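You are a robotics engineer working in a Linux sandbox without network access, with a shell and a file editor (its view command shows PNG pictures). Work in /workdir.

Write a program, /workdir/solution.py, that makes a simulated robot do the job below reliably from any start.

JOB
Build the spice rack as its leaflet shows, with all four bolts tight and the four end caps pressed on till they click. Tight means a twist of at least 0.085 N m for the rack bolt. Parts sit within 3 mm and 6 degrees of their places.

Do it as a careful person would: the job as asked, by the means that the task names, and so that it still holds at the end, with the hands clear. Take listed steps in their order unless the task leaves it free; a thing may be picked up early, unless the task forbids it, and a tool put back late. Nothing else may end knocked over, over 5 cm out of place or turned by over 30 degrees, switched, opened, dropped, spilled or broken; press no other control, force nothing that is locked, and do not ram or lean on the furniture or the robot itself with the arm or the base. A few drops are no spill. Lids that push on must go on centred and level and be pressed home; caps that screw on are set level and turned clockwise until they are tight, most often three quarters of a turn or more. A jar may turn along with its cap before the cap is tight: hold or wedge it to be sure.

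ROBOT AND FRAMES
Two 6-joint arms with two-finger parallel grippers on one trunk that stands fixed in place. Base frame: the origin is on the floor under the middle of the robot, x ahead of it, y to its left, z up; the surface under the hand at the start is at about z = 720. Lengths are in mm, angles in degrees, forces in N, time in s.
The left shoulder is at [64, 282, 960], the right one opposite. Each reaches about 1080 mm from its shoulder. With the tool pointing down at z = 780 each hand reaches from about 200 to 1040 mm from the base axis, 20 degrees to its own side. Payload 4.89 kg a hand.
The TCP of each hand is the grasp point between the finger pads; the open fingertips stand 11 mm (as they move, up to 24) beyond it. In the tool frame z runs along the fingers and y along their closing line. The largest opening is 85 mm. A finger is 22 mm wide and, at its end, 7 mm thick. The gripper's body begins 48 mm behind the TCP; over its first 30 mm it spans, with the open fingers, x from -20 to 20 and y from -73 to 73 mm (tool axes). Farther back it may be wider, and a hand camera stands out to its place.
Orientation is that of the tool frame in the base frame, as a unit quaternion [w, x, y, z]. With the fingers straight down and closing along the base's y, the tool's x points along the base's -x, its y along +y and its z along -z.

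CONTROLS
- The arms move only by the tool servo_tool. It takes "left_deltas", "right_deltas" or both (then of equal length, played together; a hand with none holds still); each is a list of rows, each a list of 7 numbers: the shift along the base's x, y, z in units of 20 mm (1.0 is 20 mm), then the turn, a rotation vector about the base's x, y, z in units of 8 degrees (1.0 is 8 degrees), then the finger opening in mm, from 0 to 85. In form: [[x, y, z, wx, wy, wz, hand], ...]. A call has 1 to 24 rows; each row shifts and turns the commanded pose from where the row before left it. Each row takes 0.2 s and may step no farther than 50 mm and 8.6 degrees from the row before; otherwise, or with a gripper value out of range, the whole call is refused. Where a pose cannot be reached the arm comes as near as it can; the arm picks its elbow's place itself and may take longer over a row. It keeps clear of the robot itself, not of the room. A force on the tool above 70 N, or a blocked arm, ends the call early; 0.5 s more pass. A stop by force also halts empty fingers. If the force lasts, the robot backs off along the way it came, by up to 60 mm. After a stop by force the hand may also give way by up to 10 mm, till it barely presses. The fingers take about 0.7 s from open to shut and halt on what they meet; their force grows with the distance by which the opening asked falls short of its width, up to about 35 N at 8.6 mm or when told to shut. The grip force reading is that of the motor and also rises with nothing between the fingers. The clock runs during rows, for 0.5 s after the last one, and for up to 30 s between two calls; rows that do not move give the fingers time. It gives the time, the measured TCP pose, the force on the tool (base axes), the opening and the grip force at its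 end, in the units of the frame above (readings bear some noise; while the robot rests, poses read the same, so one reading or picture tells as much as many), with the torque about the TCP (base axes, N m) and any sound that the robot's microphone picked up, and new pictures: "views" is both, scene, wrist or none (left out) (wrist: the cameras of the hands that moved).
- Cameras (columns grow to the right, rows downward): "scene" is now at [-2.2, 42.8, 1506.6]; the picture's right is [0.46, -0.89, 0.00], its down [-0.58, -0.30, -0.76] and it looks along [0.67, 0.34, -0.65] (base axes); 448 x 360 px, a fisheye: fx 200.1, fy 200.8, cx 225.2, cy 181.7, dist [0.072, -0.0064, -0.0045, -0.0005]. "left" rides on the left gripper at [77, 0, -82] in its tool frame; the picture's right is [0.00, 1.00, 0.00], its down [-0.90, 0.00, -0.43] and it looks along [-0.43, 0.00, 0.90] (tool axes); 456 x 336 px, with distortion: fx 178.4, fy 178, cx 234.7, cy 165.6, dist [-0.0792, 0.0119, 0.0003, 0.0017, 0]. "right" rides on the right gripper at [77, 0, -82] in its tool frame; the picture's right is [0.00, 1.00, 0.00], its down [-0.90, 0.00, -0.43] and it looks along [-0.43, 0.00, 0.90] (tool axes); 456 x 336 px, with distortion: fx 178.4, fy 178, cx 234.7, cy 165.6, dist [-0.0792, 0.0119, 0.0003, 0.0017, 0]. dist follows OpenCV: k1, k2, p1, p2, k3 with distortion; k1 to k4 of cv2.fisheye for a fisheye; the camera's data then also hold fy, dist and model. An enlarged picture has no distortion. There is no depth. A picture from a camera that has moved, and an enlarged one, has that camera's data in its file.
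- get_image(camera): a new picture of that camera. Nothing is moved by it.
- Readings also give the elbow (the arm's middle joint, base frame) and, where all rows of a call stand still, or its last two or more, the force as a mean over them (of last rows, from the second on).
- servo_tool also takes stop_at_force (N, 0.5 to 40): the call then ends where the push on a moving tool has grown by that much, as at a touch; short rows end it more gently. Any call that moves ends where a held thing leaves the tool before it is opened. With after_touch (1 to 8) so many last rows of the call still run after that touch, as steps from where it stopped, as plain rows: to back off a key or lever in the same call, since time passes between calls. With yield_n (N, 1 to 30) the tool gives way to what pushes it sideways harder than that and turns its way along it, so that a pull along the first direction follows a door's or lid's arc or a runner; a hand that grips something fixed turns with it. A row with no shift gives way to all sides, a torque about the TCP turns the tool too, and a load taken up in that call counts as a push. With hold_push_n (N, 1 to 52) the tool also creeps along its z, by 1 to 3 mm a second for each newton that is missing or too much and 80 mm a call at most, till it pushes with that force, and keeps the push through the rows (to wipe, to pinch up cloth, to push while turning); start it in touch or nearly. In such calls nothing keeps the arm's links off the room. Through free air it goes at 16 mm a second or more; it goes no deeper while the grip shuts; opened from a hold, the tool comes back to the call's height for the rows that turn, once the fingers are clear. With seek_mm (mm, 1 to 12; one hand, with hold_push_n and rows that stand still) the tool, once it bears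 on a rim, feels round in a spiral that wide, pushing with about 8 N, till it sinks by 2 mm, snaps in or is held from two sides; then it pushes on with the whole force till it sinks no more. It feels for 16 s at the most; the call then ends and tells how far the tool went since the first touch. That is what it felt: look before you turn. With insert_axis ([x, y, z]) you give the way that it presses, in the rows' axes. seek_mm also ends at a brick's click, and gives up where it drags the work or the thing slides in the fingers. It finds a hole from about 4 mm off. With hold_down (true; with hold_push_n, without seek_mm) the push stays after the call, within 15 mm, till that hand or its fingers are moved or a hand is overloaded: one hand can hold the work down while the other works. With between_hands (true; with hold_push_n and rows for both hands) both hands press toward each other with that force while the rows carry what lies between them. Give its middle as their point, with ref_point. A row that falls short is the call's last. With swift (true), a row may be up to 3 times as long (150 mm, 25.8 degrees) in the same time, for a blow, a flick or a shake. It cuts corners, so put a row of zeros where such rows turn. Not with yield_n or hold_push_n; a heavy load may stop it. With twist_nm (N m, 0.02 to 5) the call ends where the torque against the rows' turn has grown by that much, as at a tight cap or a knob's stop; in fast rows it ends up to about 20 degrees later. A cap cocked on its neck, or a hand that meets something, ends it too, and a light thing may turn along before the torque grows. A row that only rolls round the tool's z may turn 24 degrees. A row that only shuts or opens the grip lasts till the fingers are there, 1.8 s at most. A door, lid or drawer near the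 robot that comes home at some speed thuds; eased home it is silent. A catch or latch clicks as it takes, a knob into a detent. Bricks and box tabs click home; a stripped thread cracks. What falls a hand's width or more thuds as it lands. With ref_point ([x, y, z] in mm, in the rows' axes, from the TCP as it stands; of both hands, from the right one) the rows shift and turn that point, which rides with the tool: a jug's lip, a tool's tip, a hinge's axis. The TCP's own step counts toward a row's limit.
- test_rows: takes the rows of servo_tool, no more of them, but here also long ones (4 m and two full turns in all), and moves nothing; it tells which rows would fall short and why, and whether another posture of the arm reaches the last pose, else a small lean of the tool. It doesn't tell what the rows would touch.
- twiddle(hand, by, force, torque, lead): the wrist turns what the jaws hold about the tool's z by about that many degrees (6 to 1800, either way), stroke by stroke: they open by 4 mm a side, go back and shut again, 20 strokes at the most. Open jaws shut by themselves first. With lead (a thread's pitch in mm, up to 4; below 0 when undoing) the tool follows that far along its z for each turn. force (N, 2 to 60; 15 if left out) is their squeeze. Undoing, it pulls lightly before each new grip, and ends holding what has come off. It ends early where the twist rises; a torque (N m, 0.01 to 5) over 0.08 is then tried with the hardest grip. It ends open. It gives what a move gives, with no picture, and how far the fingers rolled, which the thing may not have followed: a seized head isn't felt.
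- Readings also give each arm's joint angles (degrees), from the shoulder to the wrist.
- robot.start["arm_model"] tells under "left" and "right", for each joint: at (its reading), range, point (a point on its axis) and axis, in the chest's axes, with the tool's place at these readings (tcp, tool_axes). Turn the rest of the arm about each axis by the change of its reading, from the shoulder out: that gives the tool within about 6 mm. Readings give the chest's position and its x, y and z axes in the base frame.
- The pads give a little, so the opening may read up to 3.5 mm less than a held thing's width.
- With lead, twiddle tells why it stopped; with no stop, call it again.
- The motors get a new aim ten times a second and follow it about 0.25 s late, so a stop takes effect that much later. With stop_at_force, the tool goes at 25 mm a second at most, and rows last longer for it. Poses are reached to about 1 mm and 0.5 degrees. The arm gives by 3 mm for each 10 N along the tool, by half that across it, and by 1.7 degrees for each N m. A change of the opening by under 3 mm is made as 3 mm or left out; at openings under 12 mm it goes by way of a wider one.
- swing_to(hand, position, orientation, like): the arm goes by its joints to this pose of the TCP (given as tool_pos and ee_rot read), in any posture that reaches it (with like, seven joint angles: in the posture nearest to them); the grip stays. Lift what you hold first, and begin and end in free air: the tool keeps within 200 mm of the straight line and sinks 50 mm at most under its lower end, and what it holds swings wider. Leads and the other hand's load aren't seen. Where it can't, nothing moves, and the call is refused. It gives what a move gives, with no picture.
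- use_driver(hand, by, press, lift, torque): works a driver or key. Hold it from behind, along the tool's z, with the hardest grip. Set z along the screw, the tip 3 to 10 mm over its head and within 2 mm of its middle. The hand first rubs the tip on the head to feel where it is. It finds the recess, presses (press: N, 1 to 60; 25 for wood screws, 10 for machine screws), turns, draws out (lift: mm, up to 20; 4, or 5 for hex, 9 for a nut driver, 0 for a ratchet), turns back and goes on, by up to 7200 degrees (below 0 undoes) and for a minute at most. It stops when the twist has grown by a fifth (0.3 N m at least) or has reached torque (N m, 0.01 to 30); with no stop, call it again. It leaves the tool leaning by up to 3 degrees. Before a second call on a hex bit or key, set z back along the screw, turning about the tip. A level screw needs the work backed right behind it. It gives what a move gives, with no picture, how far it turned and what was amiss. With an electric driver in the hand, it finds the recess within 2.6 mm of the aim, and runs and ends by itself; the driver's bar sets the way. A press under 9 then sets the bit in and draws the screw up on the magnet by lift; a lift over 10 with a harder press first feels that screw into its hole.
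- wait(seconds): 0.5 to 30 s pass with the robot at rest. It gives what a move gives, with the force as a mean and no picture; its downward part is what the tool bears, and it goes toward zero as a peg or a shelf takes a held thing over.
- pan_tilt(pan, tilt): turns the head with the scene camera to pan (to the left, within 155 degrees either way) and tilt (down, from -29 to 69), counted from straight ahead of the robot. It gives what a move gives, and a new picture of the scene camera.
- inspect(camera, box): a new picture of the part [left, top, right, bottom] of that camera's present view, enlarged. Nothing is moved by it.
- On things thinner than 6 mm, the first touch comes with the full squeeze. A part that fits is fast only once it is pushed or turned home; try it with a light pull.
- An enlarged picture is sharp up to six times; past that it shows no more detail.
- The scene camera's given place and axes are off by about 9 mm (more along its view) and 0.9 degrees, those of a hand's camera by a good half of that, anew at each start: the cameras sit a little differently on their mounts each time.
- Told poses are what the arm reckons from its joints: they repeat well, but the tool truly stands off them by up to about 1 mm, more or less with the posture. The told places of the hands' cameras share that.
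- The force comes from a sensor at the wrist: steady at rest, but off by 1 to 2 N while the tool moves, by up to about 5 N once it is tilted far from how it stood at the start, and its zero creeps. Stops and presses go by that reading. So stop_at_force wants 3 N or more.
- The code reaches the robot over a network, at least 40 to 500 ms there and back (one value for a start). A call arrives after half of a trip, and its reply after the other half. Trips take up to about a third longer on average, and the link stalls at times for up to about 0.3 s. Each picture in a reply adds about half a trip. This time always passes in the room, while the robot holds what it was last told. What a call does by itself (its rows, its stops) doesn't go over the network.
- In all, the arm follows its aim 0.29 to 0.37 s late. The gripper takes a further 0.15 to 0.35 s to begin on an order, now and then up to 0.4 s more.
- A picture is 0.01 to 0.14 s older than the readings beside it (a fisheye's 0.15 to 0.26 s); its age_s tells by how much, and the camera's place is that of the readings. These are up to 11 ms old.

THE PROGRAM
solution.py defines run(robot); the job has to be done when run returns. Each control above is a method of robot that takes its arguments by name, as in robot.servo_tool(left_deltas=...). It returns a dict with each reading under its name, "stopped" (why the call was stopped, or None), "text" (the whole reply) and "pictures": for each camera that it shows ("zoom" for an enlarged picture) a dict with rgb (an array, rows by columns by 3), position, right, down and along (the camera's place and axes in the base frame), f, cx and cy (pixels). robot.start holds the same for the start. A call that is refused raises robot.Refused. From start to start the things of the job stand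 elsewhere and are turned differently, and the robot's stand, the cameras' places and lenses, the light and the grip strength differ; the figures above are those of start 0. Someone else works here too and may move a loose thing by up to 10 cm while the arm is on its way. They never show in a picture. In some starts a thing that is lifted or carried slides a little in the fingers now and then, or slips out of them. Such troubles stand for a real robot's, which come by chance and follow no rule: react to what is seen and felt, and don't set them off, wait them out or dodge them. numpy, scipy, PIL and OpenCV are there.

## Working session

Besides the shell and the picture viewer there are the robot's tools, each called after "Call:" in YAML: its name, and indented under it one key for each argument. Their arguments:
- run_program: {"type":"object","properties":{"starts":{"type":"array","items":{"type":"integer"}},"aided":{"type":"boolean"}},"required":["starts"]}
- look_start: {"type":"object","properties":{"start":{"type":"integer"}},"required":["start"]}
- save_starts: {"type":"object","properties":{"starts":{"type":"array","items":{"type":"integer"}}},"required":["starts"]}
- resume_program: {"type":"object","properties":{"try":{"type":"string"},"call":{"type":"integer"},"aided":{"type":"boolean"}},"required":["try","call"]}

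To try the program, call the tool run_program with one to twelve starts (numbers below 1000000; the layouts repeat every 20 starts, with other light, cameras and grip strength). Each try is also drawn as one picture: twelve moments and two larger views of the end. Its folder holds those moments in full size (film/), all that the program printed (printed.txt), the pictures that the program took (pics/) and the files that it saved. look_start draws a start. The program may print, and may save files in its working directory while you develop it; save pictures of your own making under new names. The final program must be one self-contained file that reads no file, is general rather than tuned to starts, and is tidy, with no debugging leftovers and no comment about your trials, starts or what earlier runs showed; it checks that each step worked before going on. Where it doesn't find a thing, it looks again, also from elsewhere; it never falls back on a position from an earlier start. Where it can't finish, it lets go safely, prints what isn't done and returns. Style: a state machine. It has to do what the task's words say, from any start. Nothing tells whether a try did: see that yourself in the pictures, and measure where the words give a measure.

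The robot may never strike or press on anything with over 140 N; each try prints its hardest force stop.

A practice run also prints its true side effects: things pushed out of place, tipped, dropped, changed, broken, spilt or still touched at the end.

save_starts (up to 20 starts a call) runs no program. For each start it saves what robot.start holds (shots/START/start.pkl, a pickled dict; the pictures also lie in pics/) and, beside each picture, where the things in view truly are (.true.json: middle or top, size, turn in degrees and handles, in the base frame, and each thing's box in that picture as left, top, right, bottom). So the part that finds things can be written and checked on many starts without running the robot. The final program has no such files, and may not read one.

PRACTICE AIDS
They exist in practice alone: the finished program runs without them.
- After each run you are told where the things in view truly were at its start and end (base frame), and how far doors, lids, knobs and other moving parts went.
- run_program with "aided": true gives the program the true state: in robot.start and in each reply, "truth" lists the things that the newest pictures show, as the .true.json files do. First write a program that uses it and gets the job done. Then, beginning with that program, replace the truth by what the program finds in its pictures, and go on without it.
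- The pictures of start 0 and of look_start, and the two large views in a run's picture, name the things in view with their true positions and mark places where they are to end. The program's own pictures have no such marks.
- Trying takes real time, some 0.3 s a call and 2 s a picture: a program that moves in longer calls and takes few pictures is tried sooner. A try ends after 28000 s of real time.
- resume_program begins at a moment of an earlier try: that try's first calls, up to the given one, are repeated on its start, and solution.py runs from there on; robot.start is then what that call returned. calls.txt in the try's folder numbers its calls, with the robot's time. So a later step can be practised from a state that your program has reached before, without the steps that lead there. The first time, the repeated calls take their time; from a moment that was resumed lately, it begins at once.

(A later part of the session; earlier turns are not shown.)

View /workdir/runs/028_start24/film.png

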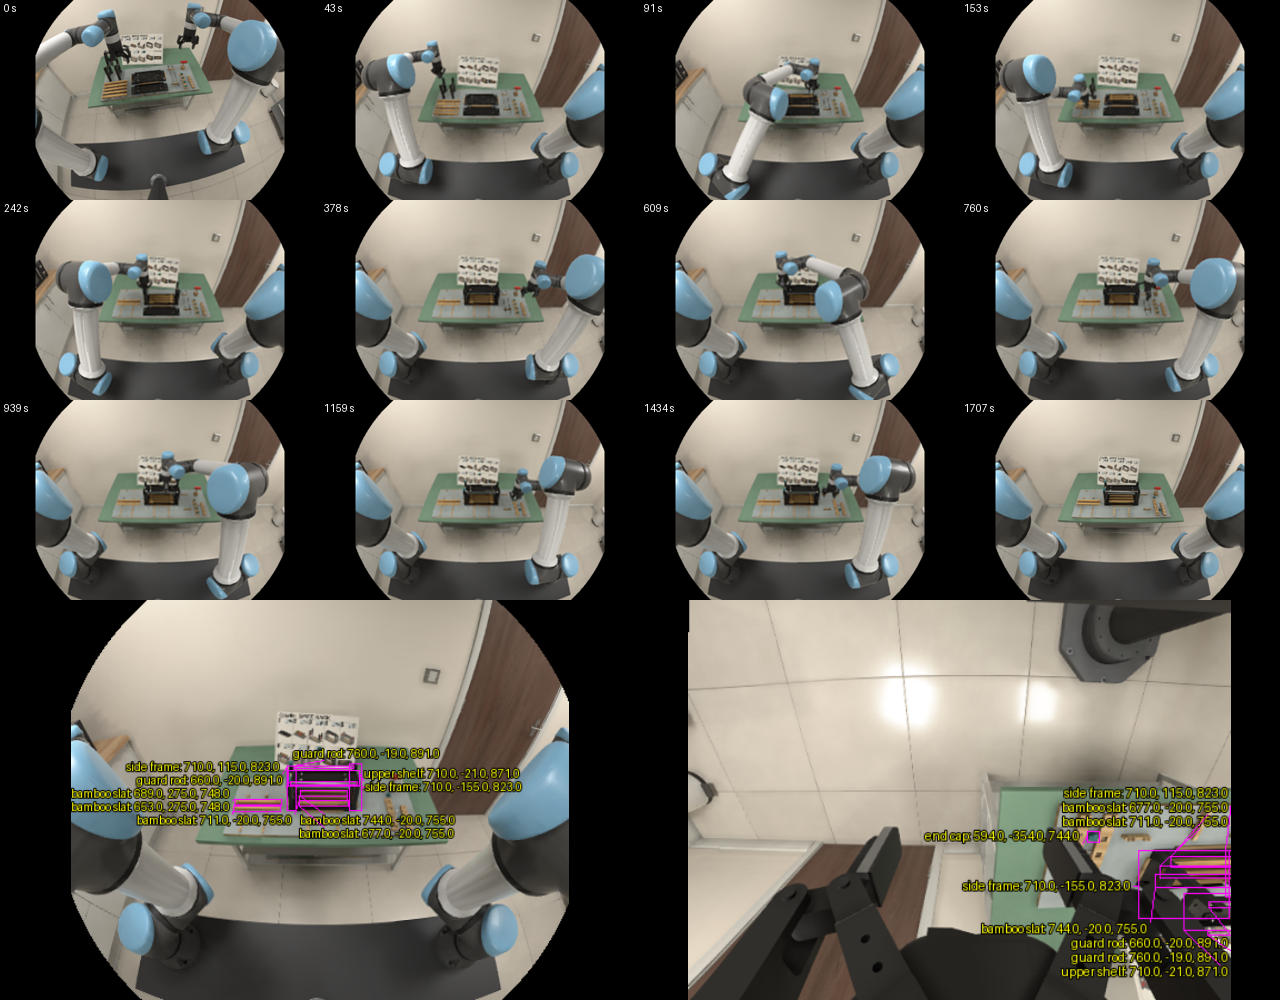

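```bash
cd /workdir && grep -v -e settled -e pattern runs/028_start24/log.txt | awk '$1>=1100' | cut -c1-170 | head -90
```

```text
1106 #605   examine p180 True {1: '1.86/0.84', 0: '2.18/1.00'} [ 651.87 -321.57   22.  ] h-0.85 rest 0 tilt 0.0 T-d [ 0.1 -0.4  0.3] yaw -91.0 tilt 0 cpu 88
1106 #605 JOB fit end cap [-50.  135.  180.9] attempt 3
1115 #609   rack True [709.54 -20.78   0.  ] h0.29 n4 miss 0.18 tilt 0
1119 #611   measure end cap p183 [ 0.14 -0.05  0.  ] h0.23 share 1.00 T-d [-0.  -0.4  0.3] yaw -91.0 tilt 0
1119 #611   plan right o29 c0 y-1 t0 s329 y0 t0 s94 cpu 89
1132 #617   hold p184 [0.05 0.   0.  ] share 1.00 raw [0.05 0.   0.  ] T-d [-0.4 -0.3  1.1] yaw -89.0 tilt 0
1141 #623     feel False gap -0.3 o 18.9 F [2.8, 0.9, 4.4] T [-0.08, 0.05, 0.01]
1146 #627   measure end cap p185 [0.6 0.7 0. ] h0.46 share 1.00 T-d [-0.5 -0.7  0.4] yaw -89.0 tilt 0
1146 #627 JOB fit end cap [  50.  -135.   180.9] attempt 1
1150 #631   rack True [709.41 -20.57   0.  ] h0.22 n4 miss 0.14 tilt 0
1153 #633   measure end cap p188 [-0.19  0.    0.  ] h0.00 share 1.00 T-d [-104.2  -33.6   -3.7] yaw -172.0 tilt 90
1153 #633   plan right o29 c0 y0 t0 s281 y0 t0 s146 cpu 91
1164 #639 DROP end cap from 148 [ 699.18 -321.38   22.  ]
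1165 #640     ['heard: thud']
1167 #641 TROUBLE in carry dropped on purpose
1167 #641     at [ 698.4 -322.3  184.6] h-179.66 from [ 699.18 -321.38   22.  ] to [ 759.94 -155.37  180.9 ]
1170 #643 JOB fit end cap [  50.  -135.   180.9] attempt 2
1170 #643   find_missing
1179 #649   examine p191 False {1: '0.22/0.20', 0: '0.18/0.12'} [ 699.18 -321.38   22.  ] cpu 93
1194 #659   examine p196 True {1: '1.20/0.77', 0: '1.31/0.82'} [ 741.62 -331.01   11.6 ] h104.89 rest 0 tilt 0.0 T-d [-146.6  -24.     6.7] yaw -172.0 tilt 90 cpu 95
1194 #659 JOB fit end cap [  50.  -135.   180.9] attempt 3
1194 #659   drag
1210 #661     feel True gap 5.2 o 0.0 F [0.1, 1.2, 0.6] T [-0.19, 0.05, 0.01]
1215 #664 JOB fit end cap [  50.  -135.   180.9] attempt 4
1215 #664   find_missing
1229 #672   examine p200 True {1: '1.14/0.70', 0: '1.01/0.56'} [ 593.08 -345.67    9.25] h-172.16 rest 2 tilt 90.0 T-d [ 0.6 -0.1 -0.2] yaw -171.0 tilt 90 cpu 103
1229 #672 JOB fit end cap [  50.  -135.   180.9] attempt 5
1229 #672   drag
1245 #674     feel True gap 4.8 o 0.0 F [0.3, 0.9, 0.7] T [-0.12, 0.08, 0.01]
1248 #676 JOB fit end cap [  50.  -135.   180.9] attempt 6
1248 #676   find_missing
1263 #684   examine p204 True {1: '1.15/0.73', 0: '1.01/0.57'} [ 593.04 -345.55    9.25] h-172.16 rest 2 tilt 90.0 T-d [ 0.7 -0.2 -0.2] yaw -171.0 tilt 90 cpu 111
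1263 #684 JOB fit end cap [  50.  -135.   180.9] attempt 7
1263 #684   drag
1278 #686     feel True gap 5.0 o 0.0 F [0.1, 0.8, 0.7] T [-0.13, 0.04, 0.0]
1282 #688 JOB fit end cap [  50.  -135.   180.9] attempt 8
1282 #688   find_missing
1297 #696   examine p208 True {1: '1.11/0.70', 0: '0.98/0.55'} [ 593.05 -345.65    9.25] h-172.98 rest 2 tilt 90.0 T-d [-0.2 -0.1 -0.2] yaw -171.0 tilt 90 cpu 119
1297 #696 JOB fit end cap [  50.  -135.   180.9] attempt 9
1297 #696   drag
1313 #699     feel True gap 5.0 o 0.0 F [-0.9, 0.9, 3.2] T [-0.07, 0.12, 0.04]
1317 #701 JOB fit end cap [  50.  -135.   180.9] attempt 10
1317 #701   find_missing
1333 #710   examine p212 True {1: '1.16/0.71', 0: '1.01/0.54'} [ 592.85 -345.28    9.25] h-171.13 rest 2 tilt 90.0 T-d [-0.3 -0.5 -0.2] yaw -170.0 tilt 90 cpu 128
1333 #710 JOB fit end cap [  50.  -135.   180.9] attempt 11
1333 #710   drag
1348 #712     feel True gap 5.0 o 0.0 F [0.0, 0.6, 1.7] T [-0.09, 0.02, 0.01]
1352 #714 JOB fit end cap [  50.  -135.   180.9] attempt 12
1352 #714   find_missing
1367 #722   examine p216 True {1: '1.15/0.73', 0: '1.02/0.59'} [ 593.21 -344.89    9.25] h-172.06 rest 2 tilt 90.0 T-d [ 0.5  0.1 -0.2] yaw -171.0 tilt 90 cpu 136
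1367 #722 JOB fit end cap [  50.  -135.   180.9] attempt 13
1367 #722   drag
1382 #724     feel True gap 5.0 o 0.0 F [-0.1, 1.0, 0.5] T [-0.11, 0.02, 0.03]
1386 #726 JOB fit end cap [  50.  -135.   180.9] attempt 14
1386 #726   find_missing
1401 #735   examine p220 True {1: '1.15/0.75', 0: '1.01/0.56'} [ 593.07 -344.99    9.25] h-171.40 rest 2 tilt 90.0 T-d [ 0.5  0.2 -0.2] yaw -171.0 tilt 90 cpu 143
1401 #735 JOB fit end cap [  50.  -135.   180.9] attempt 15
1401 #735   drag
1416 #737     feel True gap 5.1 o 0.0 F [0.2, 0.5, 0.9] T [-0.07, 0.04, 0.02]
1420 #739 JOB fit end cap [  50.  -135.   180.9] attempt 16
1420 #739   find_missing
1434 #747   examine p224 True {1: '1.14/0.71', 0: '1.01/0.56'} [ 593.02 -344.93    9.25] h-172.09 rest 2 tilt 90.0 T-d [ 0.7  0.1 -0.2] yaw -171.0 tilt 90 cpu 151
1434 #747 JOB fit end cap [  50.  -135.   180.9] attempt 17
1434 #747   finish
1434 #747 GAVE UP end cap
1434 #747 JOB fit end cap [ -50.  -135.   180.9] attempt 1
1434 #747   drag
1449 #749     feel True gap 5.3 o 0.0 F [0.1, 0.7, 0.3] T [-0.09, 0.07, 0.03]
1453 #751 JOB fit end cap [ -50.  -135.   180.9] attempt 2
1453 #751   find_missing
1468 #759   examine p228 True {1: '1.11/0.72', 0: '0.98/0.56'} [ 593.06 -344.79    9.25] h-172.47 rest 2 tilt 90.0 T-d [-0.3  0.  -0.2] yaw -171.0 tilt 90 cpu 158
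1468 #759 JOB fit end cap [ -50.  -135.   180.9] attempt 3
1468 #759   drag
1482 #761     feel True gap 5.0 o 0.0 F [0.3, 0.8, 0.8] T [-0.13, 0.06, 0.01]
1486 #763 JOB fit end cap [ -50.  -135.   180.9] attempt 4
1486 #763   find_missing
1502 #772   examine p232 True {1: '1.17/0.72', 0: '1.04/0.57'} [ 593.02 -344.92    9.25] h-172.12 rest 2 tilt 90.0 T-d [-0.3  0.1 -0.2] yaw -171.0 tilt 90 cpu 165
1502 #772 JOB fit end cap [ -50.  -135.   180.9] attempt 5
1502 #772   drag
1516 #774     feel True gap 5.0 o 0.0 F [-0.6, 1.2, 1.2] T [-0.18, -0.01, 0.01]
1520 #776 JOB fit end cap [ -50.  -135.   180.9] attempt 6
1520 #776   find_missing
1535 #784   examine p236 True {1: '1.13/0.71', 0: '1.01/0.55'} [ 592.99 -344.83    9.25] h-172.80 rest 2 tilt 90.0 T-d [-0.2  0.1 -0.2] yaw -172.0 tilt 90 cpu 172
1535 #784 JOB fit end cap [ -50.  -135.   180.9] attempt 7
1535 #784   drag
1548 #786     feel True gap 5.2 o 0.0 F [0.0, 0.9, 0.4] T [-0.12, 0.06, 0.01]
1552 #788 JOB fit end cap [ -50.  -135.   180.9] attempt 8
1552 #788   find_missing
1567 #796   examine p240 True {1: '1.14/0.70', 0: '1.04/0.57'} [ 592.89 -344.92    9.25] h-173.52 rest 2 tilt 90.0 T-d [ 0.1  0.2 -0.2] yaw -172.0 tilt 90 cpu 178
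1567 #796 JOB fit end cap [ -50.  -135.   180.9] attempt 9
```

```bash
cd /workdir && grep -v -e settled -e pattern -e ' rack True' -e heard runs/028_start32/log.txt | awk '$1<=1750' | cut -c1-165 | sed -n '8,200p' | grep -v 'feel True gap [0-9][0-9]' | head -150
```

```text
  82 #41     feel True gap 0.3 o 18.0 F [0.3, 0.2, 0.3] T [-0.04, 0.02, -0.01]
  90 #45   measure slat p15 [0.03 0.67 0.  ] h0.30 share 1.00 T-d [0.7 0.8 0. ] yaw -90.0 tilt 0
  90 #45 JOB fit slat [ 0.  0. 27.] attempt 1
 102 #51   measure slat p18 [0.23 0.14 0.  ] h-0.05 share 1.00 T-d [-0.1  0.5  0. ] yaw -90.0 tilt 0
 102 #51   plan left o27 c0 y90 t0 s400 y90 t0 s164 cpu 4
 118 #58     STOP stopped in row 4 (left hand): the held thing left the tool; the commanded pose is now the measured one
 118 #58 TROUBLE in carry the part left the fingers
 118 #58     at [581.5 318.6 183.8] h-89.84 from [581.06 324.47  20.  ] to [709.99  29.24  27.  ]
 121 #60 JOB fit slat [ 0.  0. 27.] attempt 2
 121 #60   find_missing
 126 #62   measure slat p19 [0.57 0.19 0.  ] h-0.04 share 1.00 T-d [-0.   0.2  0. ] yaw -90.0 tilt 0
 128 #64   measure slat p20 [0.36 0.03 0.  ] h-0.04 share 1.00 T-d [-0.2  0.5  0. ] yaw -90.0 tilt 0
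 141 #72   examine p24 True {1: '1.43/0.71', 0: '2.10/0.96'} [583.74 324.45  19.42] h87.96 rest 0 tilt 0.0 T-d [0.3 0.6 0.6] yaw -92.0 tilt 0 cpu 6
 141 #72 JOB fit slat [ 0.  0. 27.] attempt 3
 156 #78   measure slat p27 [-0.03 -0.09  0.  ] h0.00 share 1.00 T-d [0.2 0.6 0.6] yaw -92.0 tilt 0
 156 #78   plan left o27 c0 y88 t0 s397 y90 t0 s164 cpu 6
 172 #84   hold p28 [0. 0. 0.] share 1.00 raw [-0.37 -0.   -0.  ] T-d [ 0.1  0.9 -0.1] yaw -90.0 tilt 0
 177 #86     feel True gap -0.2 o 18.0 F [-0.4, 0.7, 0.5] T [-0.25, -0.07, -0.01]
 185 #90   measure slat p29 [-0.37  0.76  0.  ] h-0.03 share 1.00 T-d [0.8 1.  0. ] yaw -90.0 tilt 0
 185 #90 JOB fit slat [-34.   0.  27.] attempt 1
 197 #96   measure slat p32 [-0.21  0.32  0.  ] h-0.03 share 1.00 T-d [0.3 0.4 0. ] yaw -90.0 tilt 0
 197 #96   plan left o27 c0 y90 t0 s364 y90 t0 s194 cpu 6
 212 #102   hold p33 [0. 0. 0.] share 1.00 raw [-0.14  0.   -0.  ] T-d [-0.4  0.5 -0.4] yaw -90.0 tilt 0
 220 #106     feel True gap 0.0 o 18.0 F [-0.5, 0.9, 0.7] T [-0.09, -0.07, -0.01]
 229 #110   measure slat p34 [-0.33  0.53  0.  ] h0.05 share 1.00 T-d [0.7 1.  0. ] yaw -90.0 tilt 0
 229 #110 JOB fit side frame [   0. -135.  130.] attempt 1
 241 #116   measure side frame p37 [0.   0.35 0.  ] h0.00 share 1.00 T-d [-0.2  0.6  0. ] yaw -90.0 tilt 0
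 241 #116   plan left o36 c0 y-0 t0 s189 y0 t0 s75 cpu 7
 256 #123   hold p38 [-0.22 -0.    0.  ] share 0.69 raw [-0.22 -0.    0.  ] T-d [-0.1  0.2  0.1] yaw -90.0 tilt 0
 265 #127     feel True gap 0.0 o 18.9 F [0.2, 0.3, -2.0] T [-0.05, -0.03, -0.02]
 271 #131   measure side frame p39 [-0.19  0.    0.  ] h-0.08 share 1.00 T-d [-0.1  1.1  0. ] yaw -90.0 tilt 0
 271 #131 JOB fit side frame [  0. 135. 130.] attempt 1
 280 #137   measure side frame p42 [-0.06  0.03  0.  ] h0.00 share 1.00 T-d [-0.1  0.9  0. ] yaw -90.0 tilt 0
 280 #137   plan left o36 c0 y-0 t0 s178 y0 t0 s211 cpu 7
 292 #143   hold p43 [-0.   -0.01 -6.61] share 0.71 raw [-0.   -0.01 -6.61] T-d [-0.6  0.5 -0.2] yaw -90.0 tilt 0
 300 #146     feel True gap -0.3 o 18.9 F [0.2, 0.3, -2.6] T [-0.06, -0.04, -0.01]
 305 #150   measure side frame p44 [-0.48  0.48  0.  ] h0.27 share 1.00 T-d [0.2 0.6 0. ] yaw -90.0 tilt 0
 305 #150 JOB fit upper shelf [  0.   0. 133.] attempt 1
 344 #170   mount right [-5.25  1.41 -5.06  0.14 -0.1   0.24] level 735.30 [709.96  29.14   0.  ] h-0.04
 344 #170 JOB fit upper shelf [  0.   0. 133.] attempt 1
 352 #176   measure upper shelf p55 [0.61 0.45 0.  ] h0.04 share 1.00 T-d [ 0.5  0.1 -0.3] yaw -90.0 tilt 0
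 352 #176   plan right o85 c0 y90 t0 s249 y90 t0 s119 cpu 9
 367 #182   hold p56 [0. 0. 0.] share 0.68 raw [ 0.  0. -0.] T-d [-0.4  0.  -0.4] yaw -90.0 tilt 0
 377 #185     feel True gap -0.1 o 78.9 F [0.0, 0.1, -1.7] T [0.0, -0.03, 0.01]
 384 #189   measure upper shelf p57 [0.33 0.31 0.  ] h-0.11 share 1.00 T-d [ 0.2  0.2 -0.3] yaw -90.0 tilt 0
 384 #189 JOB fit bolt [ 18.  135.  144.6] attempt 1
 393 #195   measure bolt p60 [0.15 0.   0.  ] h0.00 share 1.00 T-d [0.2 0.7 0.5] yaw -90.0 tilt 0
 393 #195   plan right o18 c0 y-0 t3 s448 y30 t3 s33 cpu 9
 405 #201 DROP bolt from 86 [ 549.83 -335.73   22.  ]
 409 #203 TROUBLE in carry dropped on purpose
 409 #203     at [ 549.1 -333.7  127.1] h-179.89 from [ 549.83 -335.73   22.  ] to [727.72 164.47 144.6 ]
 412 #205 JOB fit bolt [ 18.  135.  144.6] attempt 2
 412 #205   find_missing
 415 #207   measure bolt p61 [0.   0.14 0.  ] h0.00 share 1.00 T-d [0.3 0.6 0.5] yaw -90.0 tilt 0
 418 #209   measure bolt p62 [0.4  0.31 0.  ] h0.00 share 1.00 T-d [-0.1  0.5  0.5] yaw -90.0 tilt 0
 433 #217   examine p66 True {1: '0.87/0.50', 2: '1.01/0.57', 0: '1.78/1.00'} [ 548.91 -335.44   22.  ] h-0.54 rest 0 tilt 0.0 T-d [0.1 0.4 0.5] yaw -84.0 tilt 0 cpu
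 433 #217 JOB fit bolt [ 18.  135.  144.6] attempt 3
 446 #223   measure bolt p69 [-0.11  0.03  0.  ] h-0.00 share 1.00 T-d [0.2 0.4 0.5] yaw -84.0 tilt 0
 446 #223   plan right o18 c0 y-1 t3 s449 y30 t3 s33 cpu 12
 462 #230   hold p70 [-0.11  0.   -0.  ] share 0.73 raw [-0.11  0.   -0.  ] T-d [ 0.3  0.9 -0.2] yaw -61.0 tilt 0
 471 #235     feel True gap 0.1 o 8.3 F [0.7, 0.6, 0.8] T [-0.06, 0.03, 0.01]
 477 #239   measure bolt p71 [ 0.14 -0.05  0.  ] h0.00 share 1.00 T-d [ 0.6  0.4 -0.1] yaw -61.0 tilt 0
 477 #239 JOB fit bolt [-18.  135.  144.6] attempt 1
 486 #245   measure bolt p74 [0.22 0.06 0.  ] h0.00 share 1.00 T-d [0.1 0.6 0.5] yaw -90.0 tilt 0
 486 #245   plan right o18 c0 y-0 t0 s398 y0 t0 s46 cpu 12
 497 #250 DROP bolt from 155 [ 584.9  -335.57   22.  ]
 501 #252 TROUBLE in carry dropped on purpose
 501 #252     at [ 584.4 -334.2  195.1] h179.77 from [ 584.9  -335.57   22.  ] to [691.2  164.49 144.6 ]
 504 #254 JOB fit bolt [-18.  135.  144.6] attempt 2
 504 #254   find_missing
 507 #256   measure bolt p75 [ 0.   -0.09  0.  ] h0.00 share 1.00 T-d [-0.1  0.6  0.5] yaw -90.0 tilt 0
 510 #258   measure bolt p76 [0.14 0.4  0.  ] h0.00 share 1.00 T-d [-34.8   0.4   0.5] yaw -90.0 tilt 0
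 524 #266   examine p80 True {1: '0.89/0.57', 2: '1.05/0.59', 0: '1.82/1.00'} [ 583.73 -335.57   22.  ] h-0.04 rest 0 tilt 0.0 T-d [0.3 0.6 0.5] yaw -89.0 tilt 0 cpu
 524 #266 JOB fit bolt [-18.  135.  144.6] attempt 3
 537 #272   measure bolt p83 [ 0.05 -0.08  0.  ] h0.00 share 1.00 T-d [0.2 0.7 0.5] yaw -89.0 tilt 0
 537 #272   plan right o18 c0 y-0 t0 s399 y0 t0 s46 cpu 15
 553 #279   hold p84 [ 0.14 -0.    0.  ] share 0.61 raw [ 0.14 -0.    0.  ] T-d [0.4 0.3 0.8] yaw -89.0 tilt 0
 564 #285     feel True gap 0.1 o 8.3 F [-0.4, 0.9, 0.5] T [-0.14, -0.07, 0.0]
 569 #289   measure bolt p85 [0.26 0.05 0.  ] h0.00 share 1.00 T-d [ 0.4  0.5 -0.1] yaw -89.0 tilt 0
 569 #289 JOB fit bolt [  18.  -135.   144.6] attempt 1
 577 #295   measure bolt p88 [-0.26 -0.21  0.  ] h0.00 share 1.00 T-d [0.2 0.8 0.5] yaw -90.0 tilt 0
 577 #295   plan right o18 c0 y-0 t0 s363 y0 t0 s165 cpu 16
 591 #302 DROP bolt from 102 [ 619.82 -335.79   22.  ]
 595 #304 TROUBLE in carry dropped on purpose
 595 #304     at [ 621.9 -334.1  142.4] h179.89 from [ 619.82 -335.79   22.  ] to [ 727.83 -105.44  144.6 ]
 598 #306 JOB fit bolt [  18.  -135.   144.6] attempt 2
 598 #306   find_missing
 601 #308   measure bolt p89 [-0.14  0.    0.  ] h0.00 share 1.00 T-d [-53.7 -21.6  -9.5] yaw -132.0 tilt 77
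 615 #316   examine p93 False {0: '0.22/0.20', 1: '0.83/0.54', 2: '0.72/0.42'} [ 619.82 -335.79   22.  ] cpu 19
 635 #326   examine p98 False {0: '0.21/0.18', 1: '0.74/0.41', 2: '0.68/0.43'} [ 619.82 -335.79    6.  ] cpu 22
 652 #334   examine p102 False {0: '0.20/0.14', 1: '0.75/0.42', 2: '0.73/0.44'} [ 584.82 -335.79    6.  ] cpu 25
 669 #342   examine p106 False {0: '0.20/0.16', 1: '0.74/0.44', 2: '0.74/0.44'} [ 549.82 -335.79    6.  ] cpu 29
 686 #350   examine p110 True {0: '0.21/0.17', 1: '1.05/0.74', 2: '0.83/0.59'} [ 608.69 -357.93    6.2 ] h89.04 rest 1 tilt 77.0 T-d [ 0.6  0.8 -0.3] yaw -132.0 tilt
 686 #350 JOB fit bolt [  18.  -135.   144.6] attempt 3
 701 #356   measure bolt p113 [ 0.21 -0.08  0.  ] h0.00 share 1.00 T-d [-53.9 -21.5  -9.5] yaw -132.0 tilt 77
 701 #356   plan right o18 c0 y-0 t0 s328 y0 t0 s165 cpu 33
 719 #364     STOP stopped in row 15 (right hand): the held thing left the tool; the commanded pose is now the measured one
 719 #364 TROUBLE in carry the part left the fingers
 719 #364     at [ 728.9 -103.3  195.3] h179.77 from [ 654.89 -335.5    22.  ] to [ 727.87 -105.28  144.6 ]
 722 #366 JOB fit bolt [  18.  -135.   144.6] attempt 4
 722 #366   find_missing
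 732 #374   examine p117 True {1: '1.09/0.72', 2: '0.70/0.44'} [701.87 -97.51 139.2 ] h-67.41 rest 1 tilt 77.0 T-d [-17.5 259.3  -1.3] yaw -89.0 tilt 0 cpu 36
 732 #374 JOB fit bolt [  18.  -135.   144.6] attempt 5
 732 #374   drag
 744 #376     feel True gap 3.6 o 0.0 F [0.0, 0.6, 0.3] T [-0.09, -0.01, 0.01]
 748 #378 JOB fit bolt [  18.  -135.   144.6] attempt 6
 748 #378   find_missing
 762 #386   examine p121 True {0: '0.39/0.32', 1: '0.96/0.74', 2: '0.81/0.55'} [ 607.86 -364.33    6.2 ] h87.27 rest 1 tilt 77.0 T-d [ 0.4  0.9 -0.3] yaw -95.0 tilt 
 762 #386 JOB fit bolt [  18.  -135.   144.6] attempt 7
 762 #386   drag
 775 #388     feel True gap 3.9 o 0.0 F [0.1, 0.3, 0.8] T [-0.07, -0.06, 0.01]
 779 #390 JOB fit bolt [  18.  -135.   144.6] attempt 8
 779 #390   find_missing
 794 #398   examine p125 True {0: '0.23/0.19', 1: '0.89/0.77', 2: '0.77/0.54'} [ 606.28 -370.95    6.2 ] h77.02 rest 1 tilt 77.0 T-d [-0.2  0.1 -0.3] yaw -63.0 tilt 
 794 #398 JOB fit bolt [  18.  -135.   144.6] attempt 9
 801 #400   measure bolt p126 [-0.78 -0.03  0.15] h0.00 share 0.65 T-d [-0.2  0.9 -0.3] yaw -63.0 tilt 77
 801 #400   plan right o14 c20 y-13 t52 s147 y-0 t25 s478 rest 0 [ 619.82 -335.79   28.5 ] h-0.04 cpu 47
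 826 #410     feel True gap -0.4 o 9.5 F [1.1, 1.1, 0.1] T [-0.1, 0.07, -0.05]
 829 #412 JOB fit bolt [  18.  -135.   144.6] attempt 10
 841 #418   measure bolt p129 [-0.21 -0.31  0.  ] h0.00 share 1.00 T-d [0.4 0.1 0.5] yaw -18.0 tilt 0
 841 #418   plan right o18 c0 y-0 t0 s363 y0 t0 s165 cpu 48
 857 #426   hold p130 [-0.29  0.    0.  ] share 0.70 raw [-0.29  0.    0.  ] T-d [ 1.  -0.5 -0. ] yaw -19.0 tilt 1
 866 #431     feel True gap 0.1 o 9.5 F [0.5, -0.6, 0.3] T [0.03, 0.09, 0.02]
 872 #435   measure bolt p131 [0.49 0.   0.  ] h-0.00 share 1.00 T-d [-0.5  0.4 -0.1] yaw -19.0 tilt 0
 872 #435 JOB fit bolt [ -18.  -135.   144.6] attempt 1
 872 #435   drag
 878 #437     feel True gap 3.3 o 0.0 F [-0.2, 0.6, 1.4] T [-0.07, 0.0, 0.01]
 883 #439 JOB fit bolt [ -18.  -135.   144.6] attempt 2
 883 #439   find_missing
 893 #448   examine p135 False {1: '1.03/0.66', 2: '0.86/0.57'} [697.26 -86.43 139.2 ] cpu 52
 901 #452   examine p137 False {} [744.99 -65.88  12.2 ] cpu 53
 906 #456   examine p139 False {0: '0.33/0.18', 1: '0.73/0.42', 2: '0.58/0.32'} [716.88 -82.79  12.2 ] cpu 55
 914 #460   examine p141 False {1: '0.79/0.40', 2: '0.68/0.37'} [ 764.26 -104.63   12.2 ] cpu 56
 920 #462   examine p142 False {} [753.88 -35.79  12.2 ] cpu 56
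 922 #464   examine p143 False {} [689.5  -35.63  12.2 ] cpu 56
 934 #472   examine p147 False {0: '0.33/0.18', 2: '0.58/0.34', 1: '0.88/0.55'} [643.24 -58.39  12.2 ] cpu 59
 949 #482   examine p152 False {2: '0.60/0.36', 1: '1.02/0.70'} [ 691.81 -102.45  133.  ] cpu 62
 961 #490   examine p156 False {1: '1.07/0.68', 2: '0.90/0.61'} [700.16 -89.63 139.2 ] cpu 65
 972 #498   examine p160 False {1: '0.71/0.49', 2: '0.85/0.45'} [692.81 -60.45 133.  ] cpu 68
 985 #506   examine p164 False {1: '0.69/0.32', 2: '0.89/0.46'} [727.81 -60.45 133.  ] cpu 71
 994 #512   examine p167 False {0: '0.17/0.12', 1: '0.59/0.32'} [749.82 -62.73 139.2 ] cpu 73
1003 #518   examine p170 False {1: '0.67/0.37'} [749.79  18.84 139.2 ] cpu 76
1013 #524   examine p173 False {0: '0.31/0.21', 1: '0.55/0.27'} [776.47 -59.82  12.2 ] cpu 77
1018 #526   examine p174 False {} [ 778.7 -177.6   12.2] cpu 78
1029 #534   examine p178 False {1: '0.41/0.28'} [856.88 -72.23  12.2 ] cpu 81
1037 #538   examine p180 False {1: '0.54/0.30', 2: '0.61/0.25'} [773.85 -71.66  12.2 ] cpu 83
1050 #546   examine p184 False {0: '0.19/0.18', 1: '0.56/0.46', 2: '0.38/0.29'} [ 810.86 -170.94    6.  ] cpu 86
1064 #554   examine p188 False {0: '0.36/0.24', 2: '0.52/0.32', 1: '0.71/0.42'} [645.95  58.44  12.2 ] cpu 89
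1072 #558   examine p190 False {0: '0.37/0.25'} [667.98 -29.13  12.2 ] cpu 89
1078 #562   examine p192 False {0: '0.39/0.23', 2: '0.49/0.26', 1: '0.76/0.51'} [644.98  -1.13  12.2 ] cpu 90
```

```bash
cd /workdir && grep -v -e settled -e pattern -e ' rack True' -e heard -e 'examine.*False' runs/028_start32/log.txt | awk '$1>1078' | cut -c1-175 | awk '/feel True gap/{n++; if(n>2) next} !/feel|hold/{n=0} /hold/{if(n>=2) next} {print}' | head -150
```

```text
1159 #606   examine p214 True {0: '0.40/0.41', 2: '0.65/0.40', 1: '1.12/0.71'} [ 600.98 -223.55   19.53] h1.60 rest 1 tilt 77.0 T-d [127.2 110.3 118.4] yaw -19.0 tilt 0 cpu 10
1159 #606 JOB fit bolt [ -18.  -135.   144.6] attempt 3
1171 #612   measure bolt p217 [-1.31 -0.01  0.03] h-0.00 share 0.58 T-d [128.6 110.3 118.4] yaw -19.0 tilt 0
1171 #612 TROUBLE in find_part a bolt is not where it was
1175 #614 JOB fit bolt [ -18.  -135.   144.6] attempt 4
1175 #614   find_missing
1236 #648   examine p234 True {0: '0.42/0.32', 1: '0.92/0.64', 2: '1.03/0.70'} [ 599.81 -169.75    4.51] h2.10 rest 2 tilt 180.0 T-d [128.2  64.7 123. ] yaw -19.0 tilt 0 cpu 1
1236 #648 JOB fit bolt [ -18.  -135.   144.6] attempt 5
1236 #648   drag
1236 #648   finish
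1236 #648 GAVE UP bolt
1236 #648 JOB fit guard rod [ 50.   0. 156.] attempt 1
1248 #654   measure guard rod p237 [ 0.   -0.31  0.  ] h0.07 share 0.95 T-d [0.2 1.2 0. ] yaw 0.0 tilt 9
1248 #654   plan right o15 c0 y0 t0 s293 y90 t0 s86 cpu 118
1266 #663 DROP guard rod from 99 [ 689.78 -211.16   19.  ]
1270 #665 TROUBLE in carry dropped on purpose
1270 #665     at [ 659.8 -210.1  136.5] h-179.89 from [ 689.78 -211.16   19.  ] to [759.51  30.06 156.  ]
1274 #667 JOB fit guard rod [ 50.   0. 156.] attempt 2
1274 #667   find_missing
1278 #669   measure guard rod p238 [ 0.12 -0.53  0.  ] h-0.05 share 0.95 T-d [0.1 1.4 0. ] yaw 0.0 tilt 9
1291 #677   examine p242 True {1: '1.19/0.98', 0: '1.21/0.94'} [ 688.68 -210.29   18.62] h0.11 rest 0 tilt 0.1 T-d [0.3 0.3 0.4] yaw 0.0 tilt 9 cpu 124
1291 #677 JOB fit guard rod [ 50.   0. 156.] attempt 3
1306 #683   measure guard rod p245 [-0.26 -0.16  0.  ] h-0.16 share 0.96 T-d [0.6 0.5 0.4] yaw 0.0 tilt 9
1306 #683   plan right o15 c0 y-0 t0 s295 y90 t0 s86 cpu 124
1329 #694   hold p246 [0. 0. 0.] share 0.77 raw [0.5 0.  0. ] T-d [-0.1  0.9  0.7] yaw 90.0 tilt 9
1340 #700     feel False gap -0.5 o 6.0 F [0.7, 0.0, 3.2] T [0.05, 0.07, -0.06]
1348 #704   measure guard rod p247 [ 0.15 -0.61  0.  ] h0.02 share 0.92 T-d [-0.4  0.8  0. ] yaw 90.0 tilt 9
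1348 #704 JOB fit guard rod [-50.   0. 156.] attempt 1
1357 #710   measure guard rod p250 [-0.28  0.26  0.  ] h-0.04 share 0.94 T-d [0.3 1.1 0. ] yaw 0.0 tilt 9
1357 #710   plan right o15 c0 y-0 t15 s303 y90 t0 s168 cpu 124
1376 #719 DROP guard rod from 96 [ 689.65 -171.12   19.  ]
1380 #721 TROUBLE in carry dropped on purpose
1380 #721     at [ 657.8 -176.9  134.1] h-179.76 from [ 689.65 -171.12   19.  ] to [659.54  29.82 156.  ]
1383 #723 JOB fit guard rod [-50.   0. 156.] attempt 2
1383 #723   find_missing
1418 #735   examine p255 True {1: '1.05/0.83', 0: '1.17/0.82'} [ 689.04 -185.42    9.56] h8.99 rest 0 tilt 2.8 T-d [-1.   1.4  9.4] yaw 9.0 tilt 99 cpu 135
1418 #735 JOB fit guard rod [-50.   0. 156.] attempt 3
1431 #741   measure guard rod p258 [ 0.78 -0.49 -0.04] h0.06 share 0.82 T-d [-1.9  1.8  9.4] yaw 9.0 tilt 99
1431 #741   plan right o15 c0 y9 t6 s304 y90 t0 s168 cpu 135
1452 #750   hold p259 [-3.55 -0.    0.01] share 0.65 raw [-3.55 -0.    0.01] T-d [0.  2.2 9.6] yaw 90.0 tilt 94
1463 #756     feel False gap -3.9 o 5.6 F [0.6, -0.2, 1.3] T [0.21, 0.05, -0.04]
1470 #760   measure guard rod p260 [ 1.85 -0.89  0.  ] h-0.72 share 0.90 T-d [-0.5  1.3  9. ] yaw 90.0 tilt 101
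1470 #760 JOB fit end cap [ 50.  135.  180.9] attempt 1
1487 #767   measure end cap p263 [ 0.26 -0.09  0.  ] h0.00 share 1.00 T-d [0.  0.8 0.3] yaw -90.0 tilt 0
1487 #767   plan left o29 c0 y-0 t0 s74 y0 t0 s149 cpu 136
1498 #772 DROP end cap from 92 [ 554.99 -272.83   22.  ]
1502 #774 TROUBLE in carry dropped on purpose
1502 #774     at [ 555.3 -271.8  129. ] h179.89 from [ 554.99 -272.83   22.  ] to [760.37 165.01 180.9 ]
1505 #776 JOB fit end cap [ 50.  135.  180.9] attempt 2
1505 #776   find_missing
1517 #780   measure end cap p264 [0.32 0.21 0.  ] h0.69 share 1.00 T-d [-0.   0.6  0.3] yaw -90.0 tilt 0
1520 #782   measure end cap p265 [0.5  0.39 0.  ] h0.69 share 1.00 T-d [-0.2  0.4  0.3] yaw -90.0 tilt 0
1535 #790   examine p269 True {1: '1.72/0.84', 0: '2.03/1.00'} [ 555.32 -272.07   22.  ] h92.34 rest 0 tilt 0.0 T-d [-0.3  0.1  0.3] yaw -88.0 tilt 0 cpu 138
1535 #790 JOB fit end cap [ 50.  135.  180.9] attempt 3
1553 #797   measure end cap p272 [-0.35 -0.05  0.  ] h0.00 share 1.00 T-d [-0.4  0.4  0.3] yaw -88.0 tilt 0
1553 #797   plan left o29 c0 y2 t0 s74 y0 t0 s148 cpu 138
1567 #804     STOP stopped in row 5 (left hand): the held thing left the tool; the commanded pose is now the measured one
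1567 #804 TROUBLE in carry the part left the fingers
1567 #804     at [ 555.  -272.8  212.3] h-177.71 from [ 555.38 -272.42   22.  ] to [760.68 164.83 180.9 ]
1570 #806 JOB fit end cap [ 50.  135.  180.9] attempt 4
1570 #806   find_missing
1582 #810   measure end cap p273 [ 0.06 -0.11  0.  ] h-0.23 share 1.00 T-d [-0.1  0.7  0.3] yaw -90.0 tilt 0
1585 #812   measure end cap p274 [-0.19 -0.28  0.  ] h-0.23 share 1.00 T-d [-0.   0.7  0.3] yaw -90.0 tilt 0
1599 #820   examine p278 True {1: '1.71/0.84', 0: '2.02/1.00'} [ 554.4  -272.78   22.  ] h92.64 rest 0 tilt 0.0 T-d [0.6 0.8 0.3] yaw -87.0 tilt 0 cpu 140
1599 #820 JOB fit end cap [ 50.  135.  180.9] attempt 5
1617 #827   measure end cap p281 [-0.36 -0.15  0.  ] h-0.23 share 1.00 T-d [0.4 1.1 0.3] yaw -87.0 tilt 0
1617 #827   plan left o29 c0 y2 t0 s74 y0 t0 s149 cpu 140
1633 #834   hold p282 [-0.09  0.    0.  ] share 0.85 raw [-0.09  0.    0.  ] T-d [0.  0.6 0.3] yaw -90.0 tilt 0
1640 #838     feel False gap -0.5 o 18.9 F [-1.5, 0.6, 4.2] T [-0.09, -0.11, 0.0]
1646 #842   measure end cap p283 [-0.16 -0.52  0.  ] h-0.16 share 1.00 T-d [0.  0.5 0.4] yaw -90.0 tilt 0
1646 #842 JOB fit end cap [-50.  135.  180.9] attempt 1
1654 #848   measure end cap p286 [ 0.   -0.16  0.  ] h-0.89 share 1.00 T-d [-0.1  0.8  0.3] yaw -90.0 tilt 0
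1654 #848   plan left o29 c0 y-0 t0 s45 y0 t0 s237 cpu 141
1665 #853 DROP end cap from 154 [ 603.11 -272.83   22.  ]
1669 #855 TROUBLE in carry dropped on purpose
1669 #855     at [ 602.6 -271.9  191.4] h179.43 from [ 603.11 -272.83   22.  ] to [660.61 164.79 180.9 ]
1672 #857 JOB fit end cap [-50.  135.  180.9] attempt 2
1672 #857   find_missing
1683 #861   measure end cap p287 [0.19 0.33 0.  ] h0.16 share 1.00 T-d [-0.2  0.4  0.3] yaw -90.0 tilt 0
1686 #863   measure end cap p288 [0.19 0.09 0.  ] h0.27 share 1.00 T-d [-47.9   0.8   0.3] yaw -90.0 tilt 0
1697 #869   examine p291 True {1: '1.83/0.84', 0: '2.11/1.00'} [ 602.3  -273.09   22.  ] h0.77 rest 0 tilt 0.0 T-d [-0.3  0.1  0.3] yaw -89.0 tilt 0 cpu 143
1697 #869 JOB fit end cap [-50.  135.  180.9] attempt 3
1710 #875   measure end cap p294 [ 0.05 -0.03  0.  ] h0.16 share 1.00 T-d [-0.3  0.1  0.3] yaw -89.0 tilt 0
1710 #875   plan right o29 c0 y1 t0 s368 y0 t0 s59 cpu 143
1727 #883   hold p295 [ 0.44  0.   -0.  ] share 0.72 raw [ 0.44  0.   -0.  ] T-d [-0.7 -0.1  0.4] yaw -89.0 tilt 0
1736 #889     feel True gap 12.9 o 18.9 F [-0.3, -1.5, 3.0] T [0.16, 0.0, 0.0]
1737 #891   hold p296 [ 0.1 -0.   0. ] share 0.90 raw [ 0.1 -0.   0. ] T-d [-0.5  0.1  0.6] yaw -90.0 tilt 0
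1745 #896     feel True gap 12.8 o 18.9 F [-0.1, 0.0, 1.9] T [0.04, -0.05, 0.02]
1783 #925 TROUBLE in insert the end cap does not go into its place
1791 #928     feel False gap -0.2 o 18.9 F [2.3, -0.2, 5.7] T [0.05, 0.02, -0.02]
1795 #930 JOB fit end cap [-50.  135.  180.9] attempt 4
1806 #936   measure end cap p304 [-0.82 -0.38  0.  ] h1.84 share 1.00 T-d [-0.3  0.2  0.3] yaw -89.0 tilt 0
1806 #936   plan right o29 c0 y1 t0 s368 y0 t0 s59 cpu 143
1826 #946   hold p305 [ 0.43 -0.    0.  ] share 0.85 raw [ 0.43 -0.    0.  ] T-d [-1.   0.1  0.5] yaw -90.0 tilt 1
1835 #952     feel True gap 12.7 o 18.9 F [-0.9, -0.1, 3.5] T [-0.06, -0.1, 0.01]
1836 #954   hold p306 [-0.05 -0.   -0.  ] share 0.85 raw [-0.05 -0.   -0.  ] T-d [-0.8 -0.1  1. ] yaw -90.0 tilt 1
1841 #957     feel True gap 12.5 o 18.9 F [0.3, -0.3, 2.0] T [0.04, 0.03, 0.01]
1876 #984 TROUBLE in insert the end cap does not go into its place
1886 #988     feel True gap 0.1 o 18.9 F [-0.3, -0.3, 2.4] T [0.02, -0.05, 0.0]
1890 #990 JOB fit end cap [-50.  135.  180.9] attempt 5
1901 #996   measure end cap p314 [ 0.36 -0.23  0.  ] h0.00 share 1.00 T-d [-0.7  0.4  0.3] yaw -89.0 tilt 0
1901 #996   plan right o29 c0 y1 t0 s368 y0 t0 s59 cpu 143
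1917 #1003   hold p315 [-1.34 -0.   -0.01] share 0.68 raw [-1.34 -0.   -0.01] T-d [ 1.9  0.2 -2. ] yaw -90.0 tilt 0
1920 #1005 TROUBLE in insert the right arm did not get to [663. 165. 207.]
1934 #1013     feel True gap 7.2 o 18.9 F [-1.0, -0.7, 1.4] T [0.17, -0.08, -0.01]
1946 #1020     feel True gap 7.7 o 18.9 F [-0.7, -0.1, 1.5] T [0.04, -0.09, 0.0]
1959 #1028 JOB fit end cap [-50.  135.  180.9] attempt 6
1970 #1034   measure end cap p318 [0.53 0.45 0.  ] h0.62 share 1.00 T-d [-0.2 -0.   0.3] yaw -88.0 tilt 0
1970 #1034   plan right o29 c0 y2 t0 s367 y0 t0 s59 cpu 144
1985 #1041   hold p319 [ 0.4  0.  -0. ] share 0.83 raw [ 0.4  0.  -0. ] T-d [-0.1 -0.1  1.4] yaw -90.0 tilt 0
1994 #1047     feel True gap 12.7 o 18.9 F [0.0, -1.6, 4.9] T [0.06, 0.01, 0.01]
1996 #1049   hold p320 [0.16 0.   0.  ] share 0.83 raw [0.16 0.   0.  ] T-d [-0.2  0.4  0.7] yaw -90.0 tilt 0
2003 #1054     feel True gap 13.0 o 18.9 F [-0.2, -0.2, 1.7] T [0.02, -0.05, 0.01]
2034 #1078 TROUBLE in insert the end cap does not go into its place
2046 #1083     feel True gap -0.1 o 18.9 F [-0.8, 0.5, 1.7] T [-0.05, -0.17, -0.01]
2049 #1085 JOB fit end cap [-50.  135.  180.9] attempt 7
2060 #1091   measure end cap p328 [-0.14 -0.08  0.  ] h0.27 share 1.00 T-d [-0.   0.1  0.3] yaw -88.0 tilt 0
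2060 #1091   plan right o29 c0 y2 t0 s367 y0 t0 s59 cpu 144
2075 #1098   hold p329 [ 0.56  0.   -0.  ] share 0.83 raw [ 0.56  0.   -0.  ] T-d [-0.8  0.1  0.9] yaw -90.0 tilt 0
2081 #1102     feel True gap 12.6 o 18.9 F [-1.3, -0.9, 3.6] T [0.04, -0.11, -0.01]
2083 #1104   hold p330 [-0.27 -0.    0.  ] share 0.85 raw [-0.27 -0.    0.  ] T-d [-0.5  0.   0.6] yaw -90.0 tilt 0
2086 #1106     feel True gap 12.8 o 18.9 F [-0.2, -0.3, 2.3] T [0.1, -0.08, -0.01]
2122 #1134 TROUBLE in insert the end cap does not go into its place
2133 #1138     feel True gap 0.1 o 18.9 F [-0.6, -0.1, 1.7] T [0.02, -0.14, 0.0]
2136 #1140 JOB fit end cap [-50.  135.  180.9] attempt 8
2147 #1146   measure end cap p338 [ 0.31 -0.21  0.  ] h0.39 share 1.00 T-d [-0.4  0.3  0.3] yaw -88.0 tilt 0
2147 #1146   plan right o29 c0 y3 t0 s367 y0 t0 s59 cpu 144
2164 #1154   hold p339 [ 0.32 -0.    0.  ] share 0.85 raw [ 0.32 -0.    0.  ] T-d [-0.8 -0.1  1.1] yaw -90.0 tilt 0
2168 #1157     feel True gap 12.5 o 18.9 F [-0.7, -0.6, 5.2] T [0.02, -0.04, 0.0]
2170 #1159   hold p340 [ 0.14  0.   -0.  ] share 0.89 raw [ 0.14  0.   -0.  ] T-d [-0.5 -0.2  0.8] yaw -90.0 tilt 0
2175 #1162     feel True gap 12.5 o 18.9 F [-0.3, 0.3, 2.1] T [-0.05, -0.08, -0.01]
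2209 #1189 TROUBLE in insert the end cap does not go into its place
2220 #1194     feel True gap 3.6 o 18.9 F [-0.4, 1.0, 1.3] T [-0.05, -0.07, -0.01]
2229 #1199     feel True gap 4.6 o 18.9 F [-0.7, -0.2, 2.5] T [0.12, -0.03, -0.01]
2239 #1204 JOB fit end cap [-50.  135.  180.9] attempt 9
2250 #1210   measure end cap p348 [-0.78  0.28  0.  ] h0.16 share 1.00 T-d [0.4 0.  0.3] yaw -88.0 tilt 0
2250 #1210   plan right o29 c0 y3 t0 s368 y0 t0 s58 cpu 145
2266 #1217   hold p349 [-0.23  0.   -0.  ] share 0.90 raw [-0.23  0.   -0.  ] T-d [0.2 0.3 0.4] yaw -90.0 tilt 0
2272 #1221     feel True gap 12.9 o 18.9 F [-0.9, -0.1, 2.6] T [0.02, -0.11, -0.01]
2273 #1223   hold p350 [ 0.87  0.   -0.  ] share 0.83 raw [ 0.87  0.   -0.  ] T-d [-0.2 -0.   0.6] yaw -90.0 tilt 0
2276 #1225     feel True gap 13.0 o 18.9 F [-1.3, -1.0, 2.4] T [0.14, -0.19, 0.01]
2312 #1253 TROUBLE in insert the end cap does not go into its place
2323 #1257     feel True gap -0.0 o 18.9 F [-0.4, -0.8, 3.4] T [0.12, -0.12, 0.0]
2326 #1259 JOB fit end cap [-50.  135.  180.9] attempt 10
2337 #1265   measure end cap p358 [0.32 0.05 0.  ] h0.39 share 1.00 T-d [ 0.1 -0.1  0.3] yaw -87.0 tilt 0
2337 #1265   plan right o29 c0 y3 t0 s367 y0 t0 s58 cpu 145
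2354 #1273   hold p359 [ 0.62 -0.    0.  ] share 0.85 raw [ 0.62 -0.    0.  ] T-d [-0.8 -0.1  0.9] yaw -89.0 tilt 0
2360 #1277     feel True gap 12.6 o 19.2 F [-1.3, -0.4, 4.3] T [-0.05, -0.18, -0.01]
2361 #1279   hold p360 [-0.33 -0.    0.  ] share 0.97 raw [-0.33 -0.    0.  ] T-d [-0.6  0.1  0.8] yaw -90.0 tilt 0
2369 #1284     feel True gap 12.7 o 18.9 F [-1.0, 0.0, 1.9] T [-0.02, -0.11, -0.01]
```

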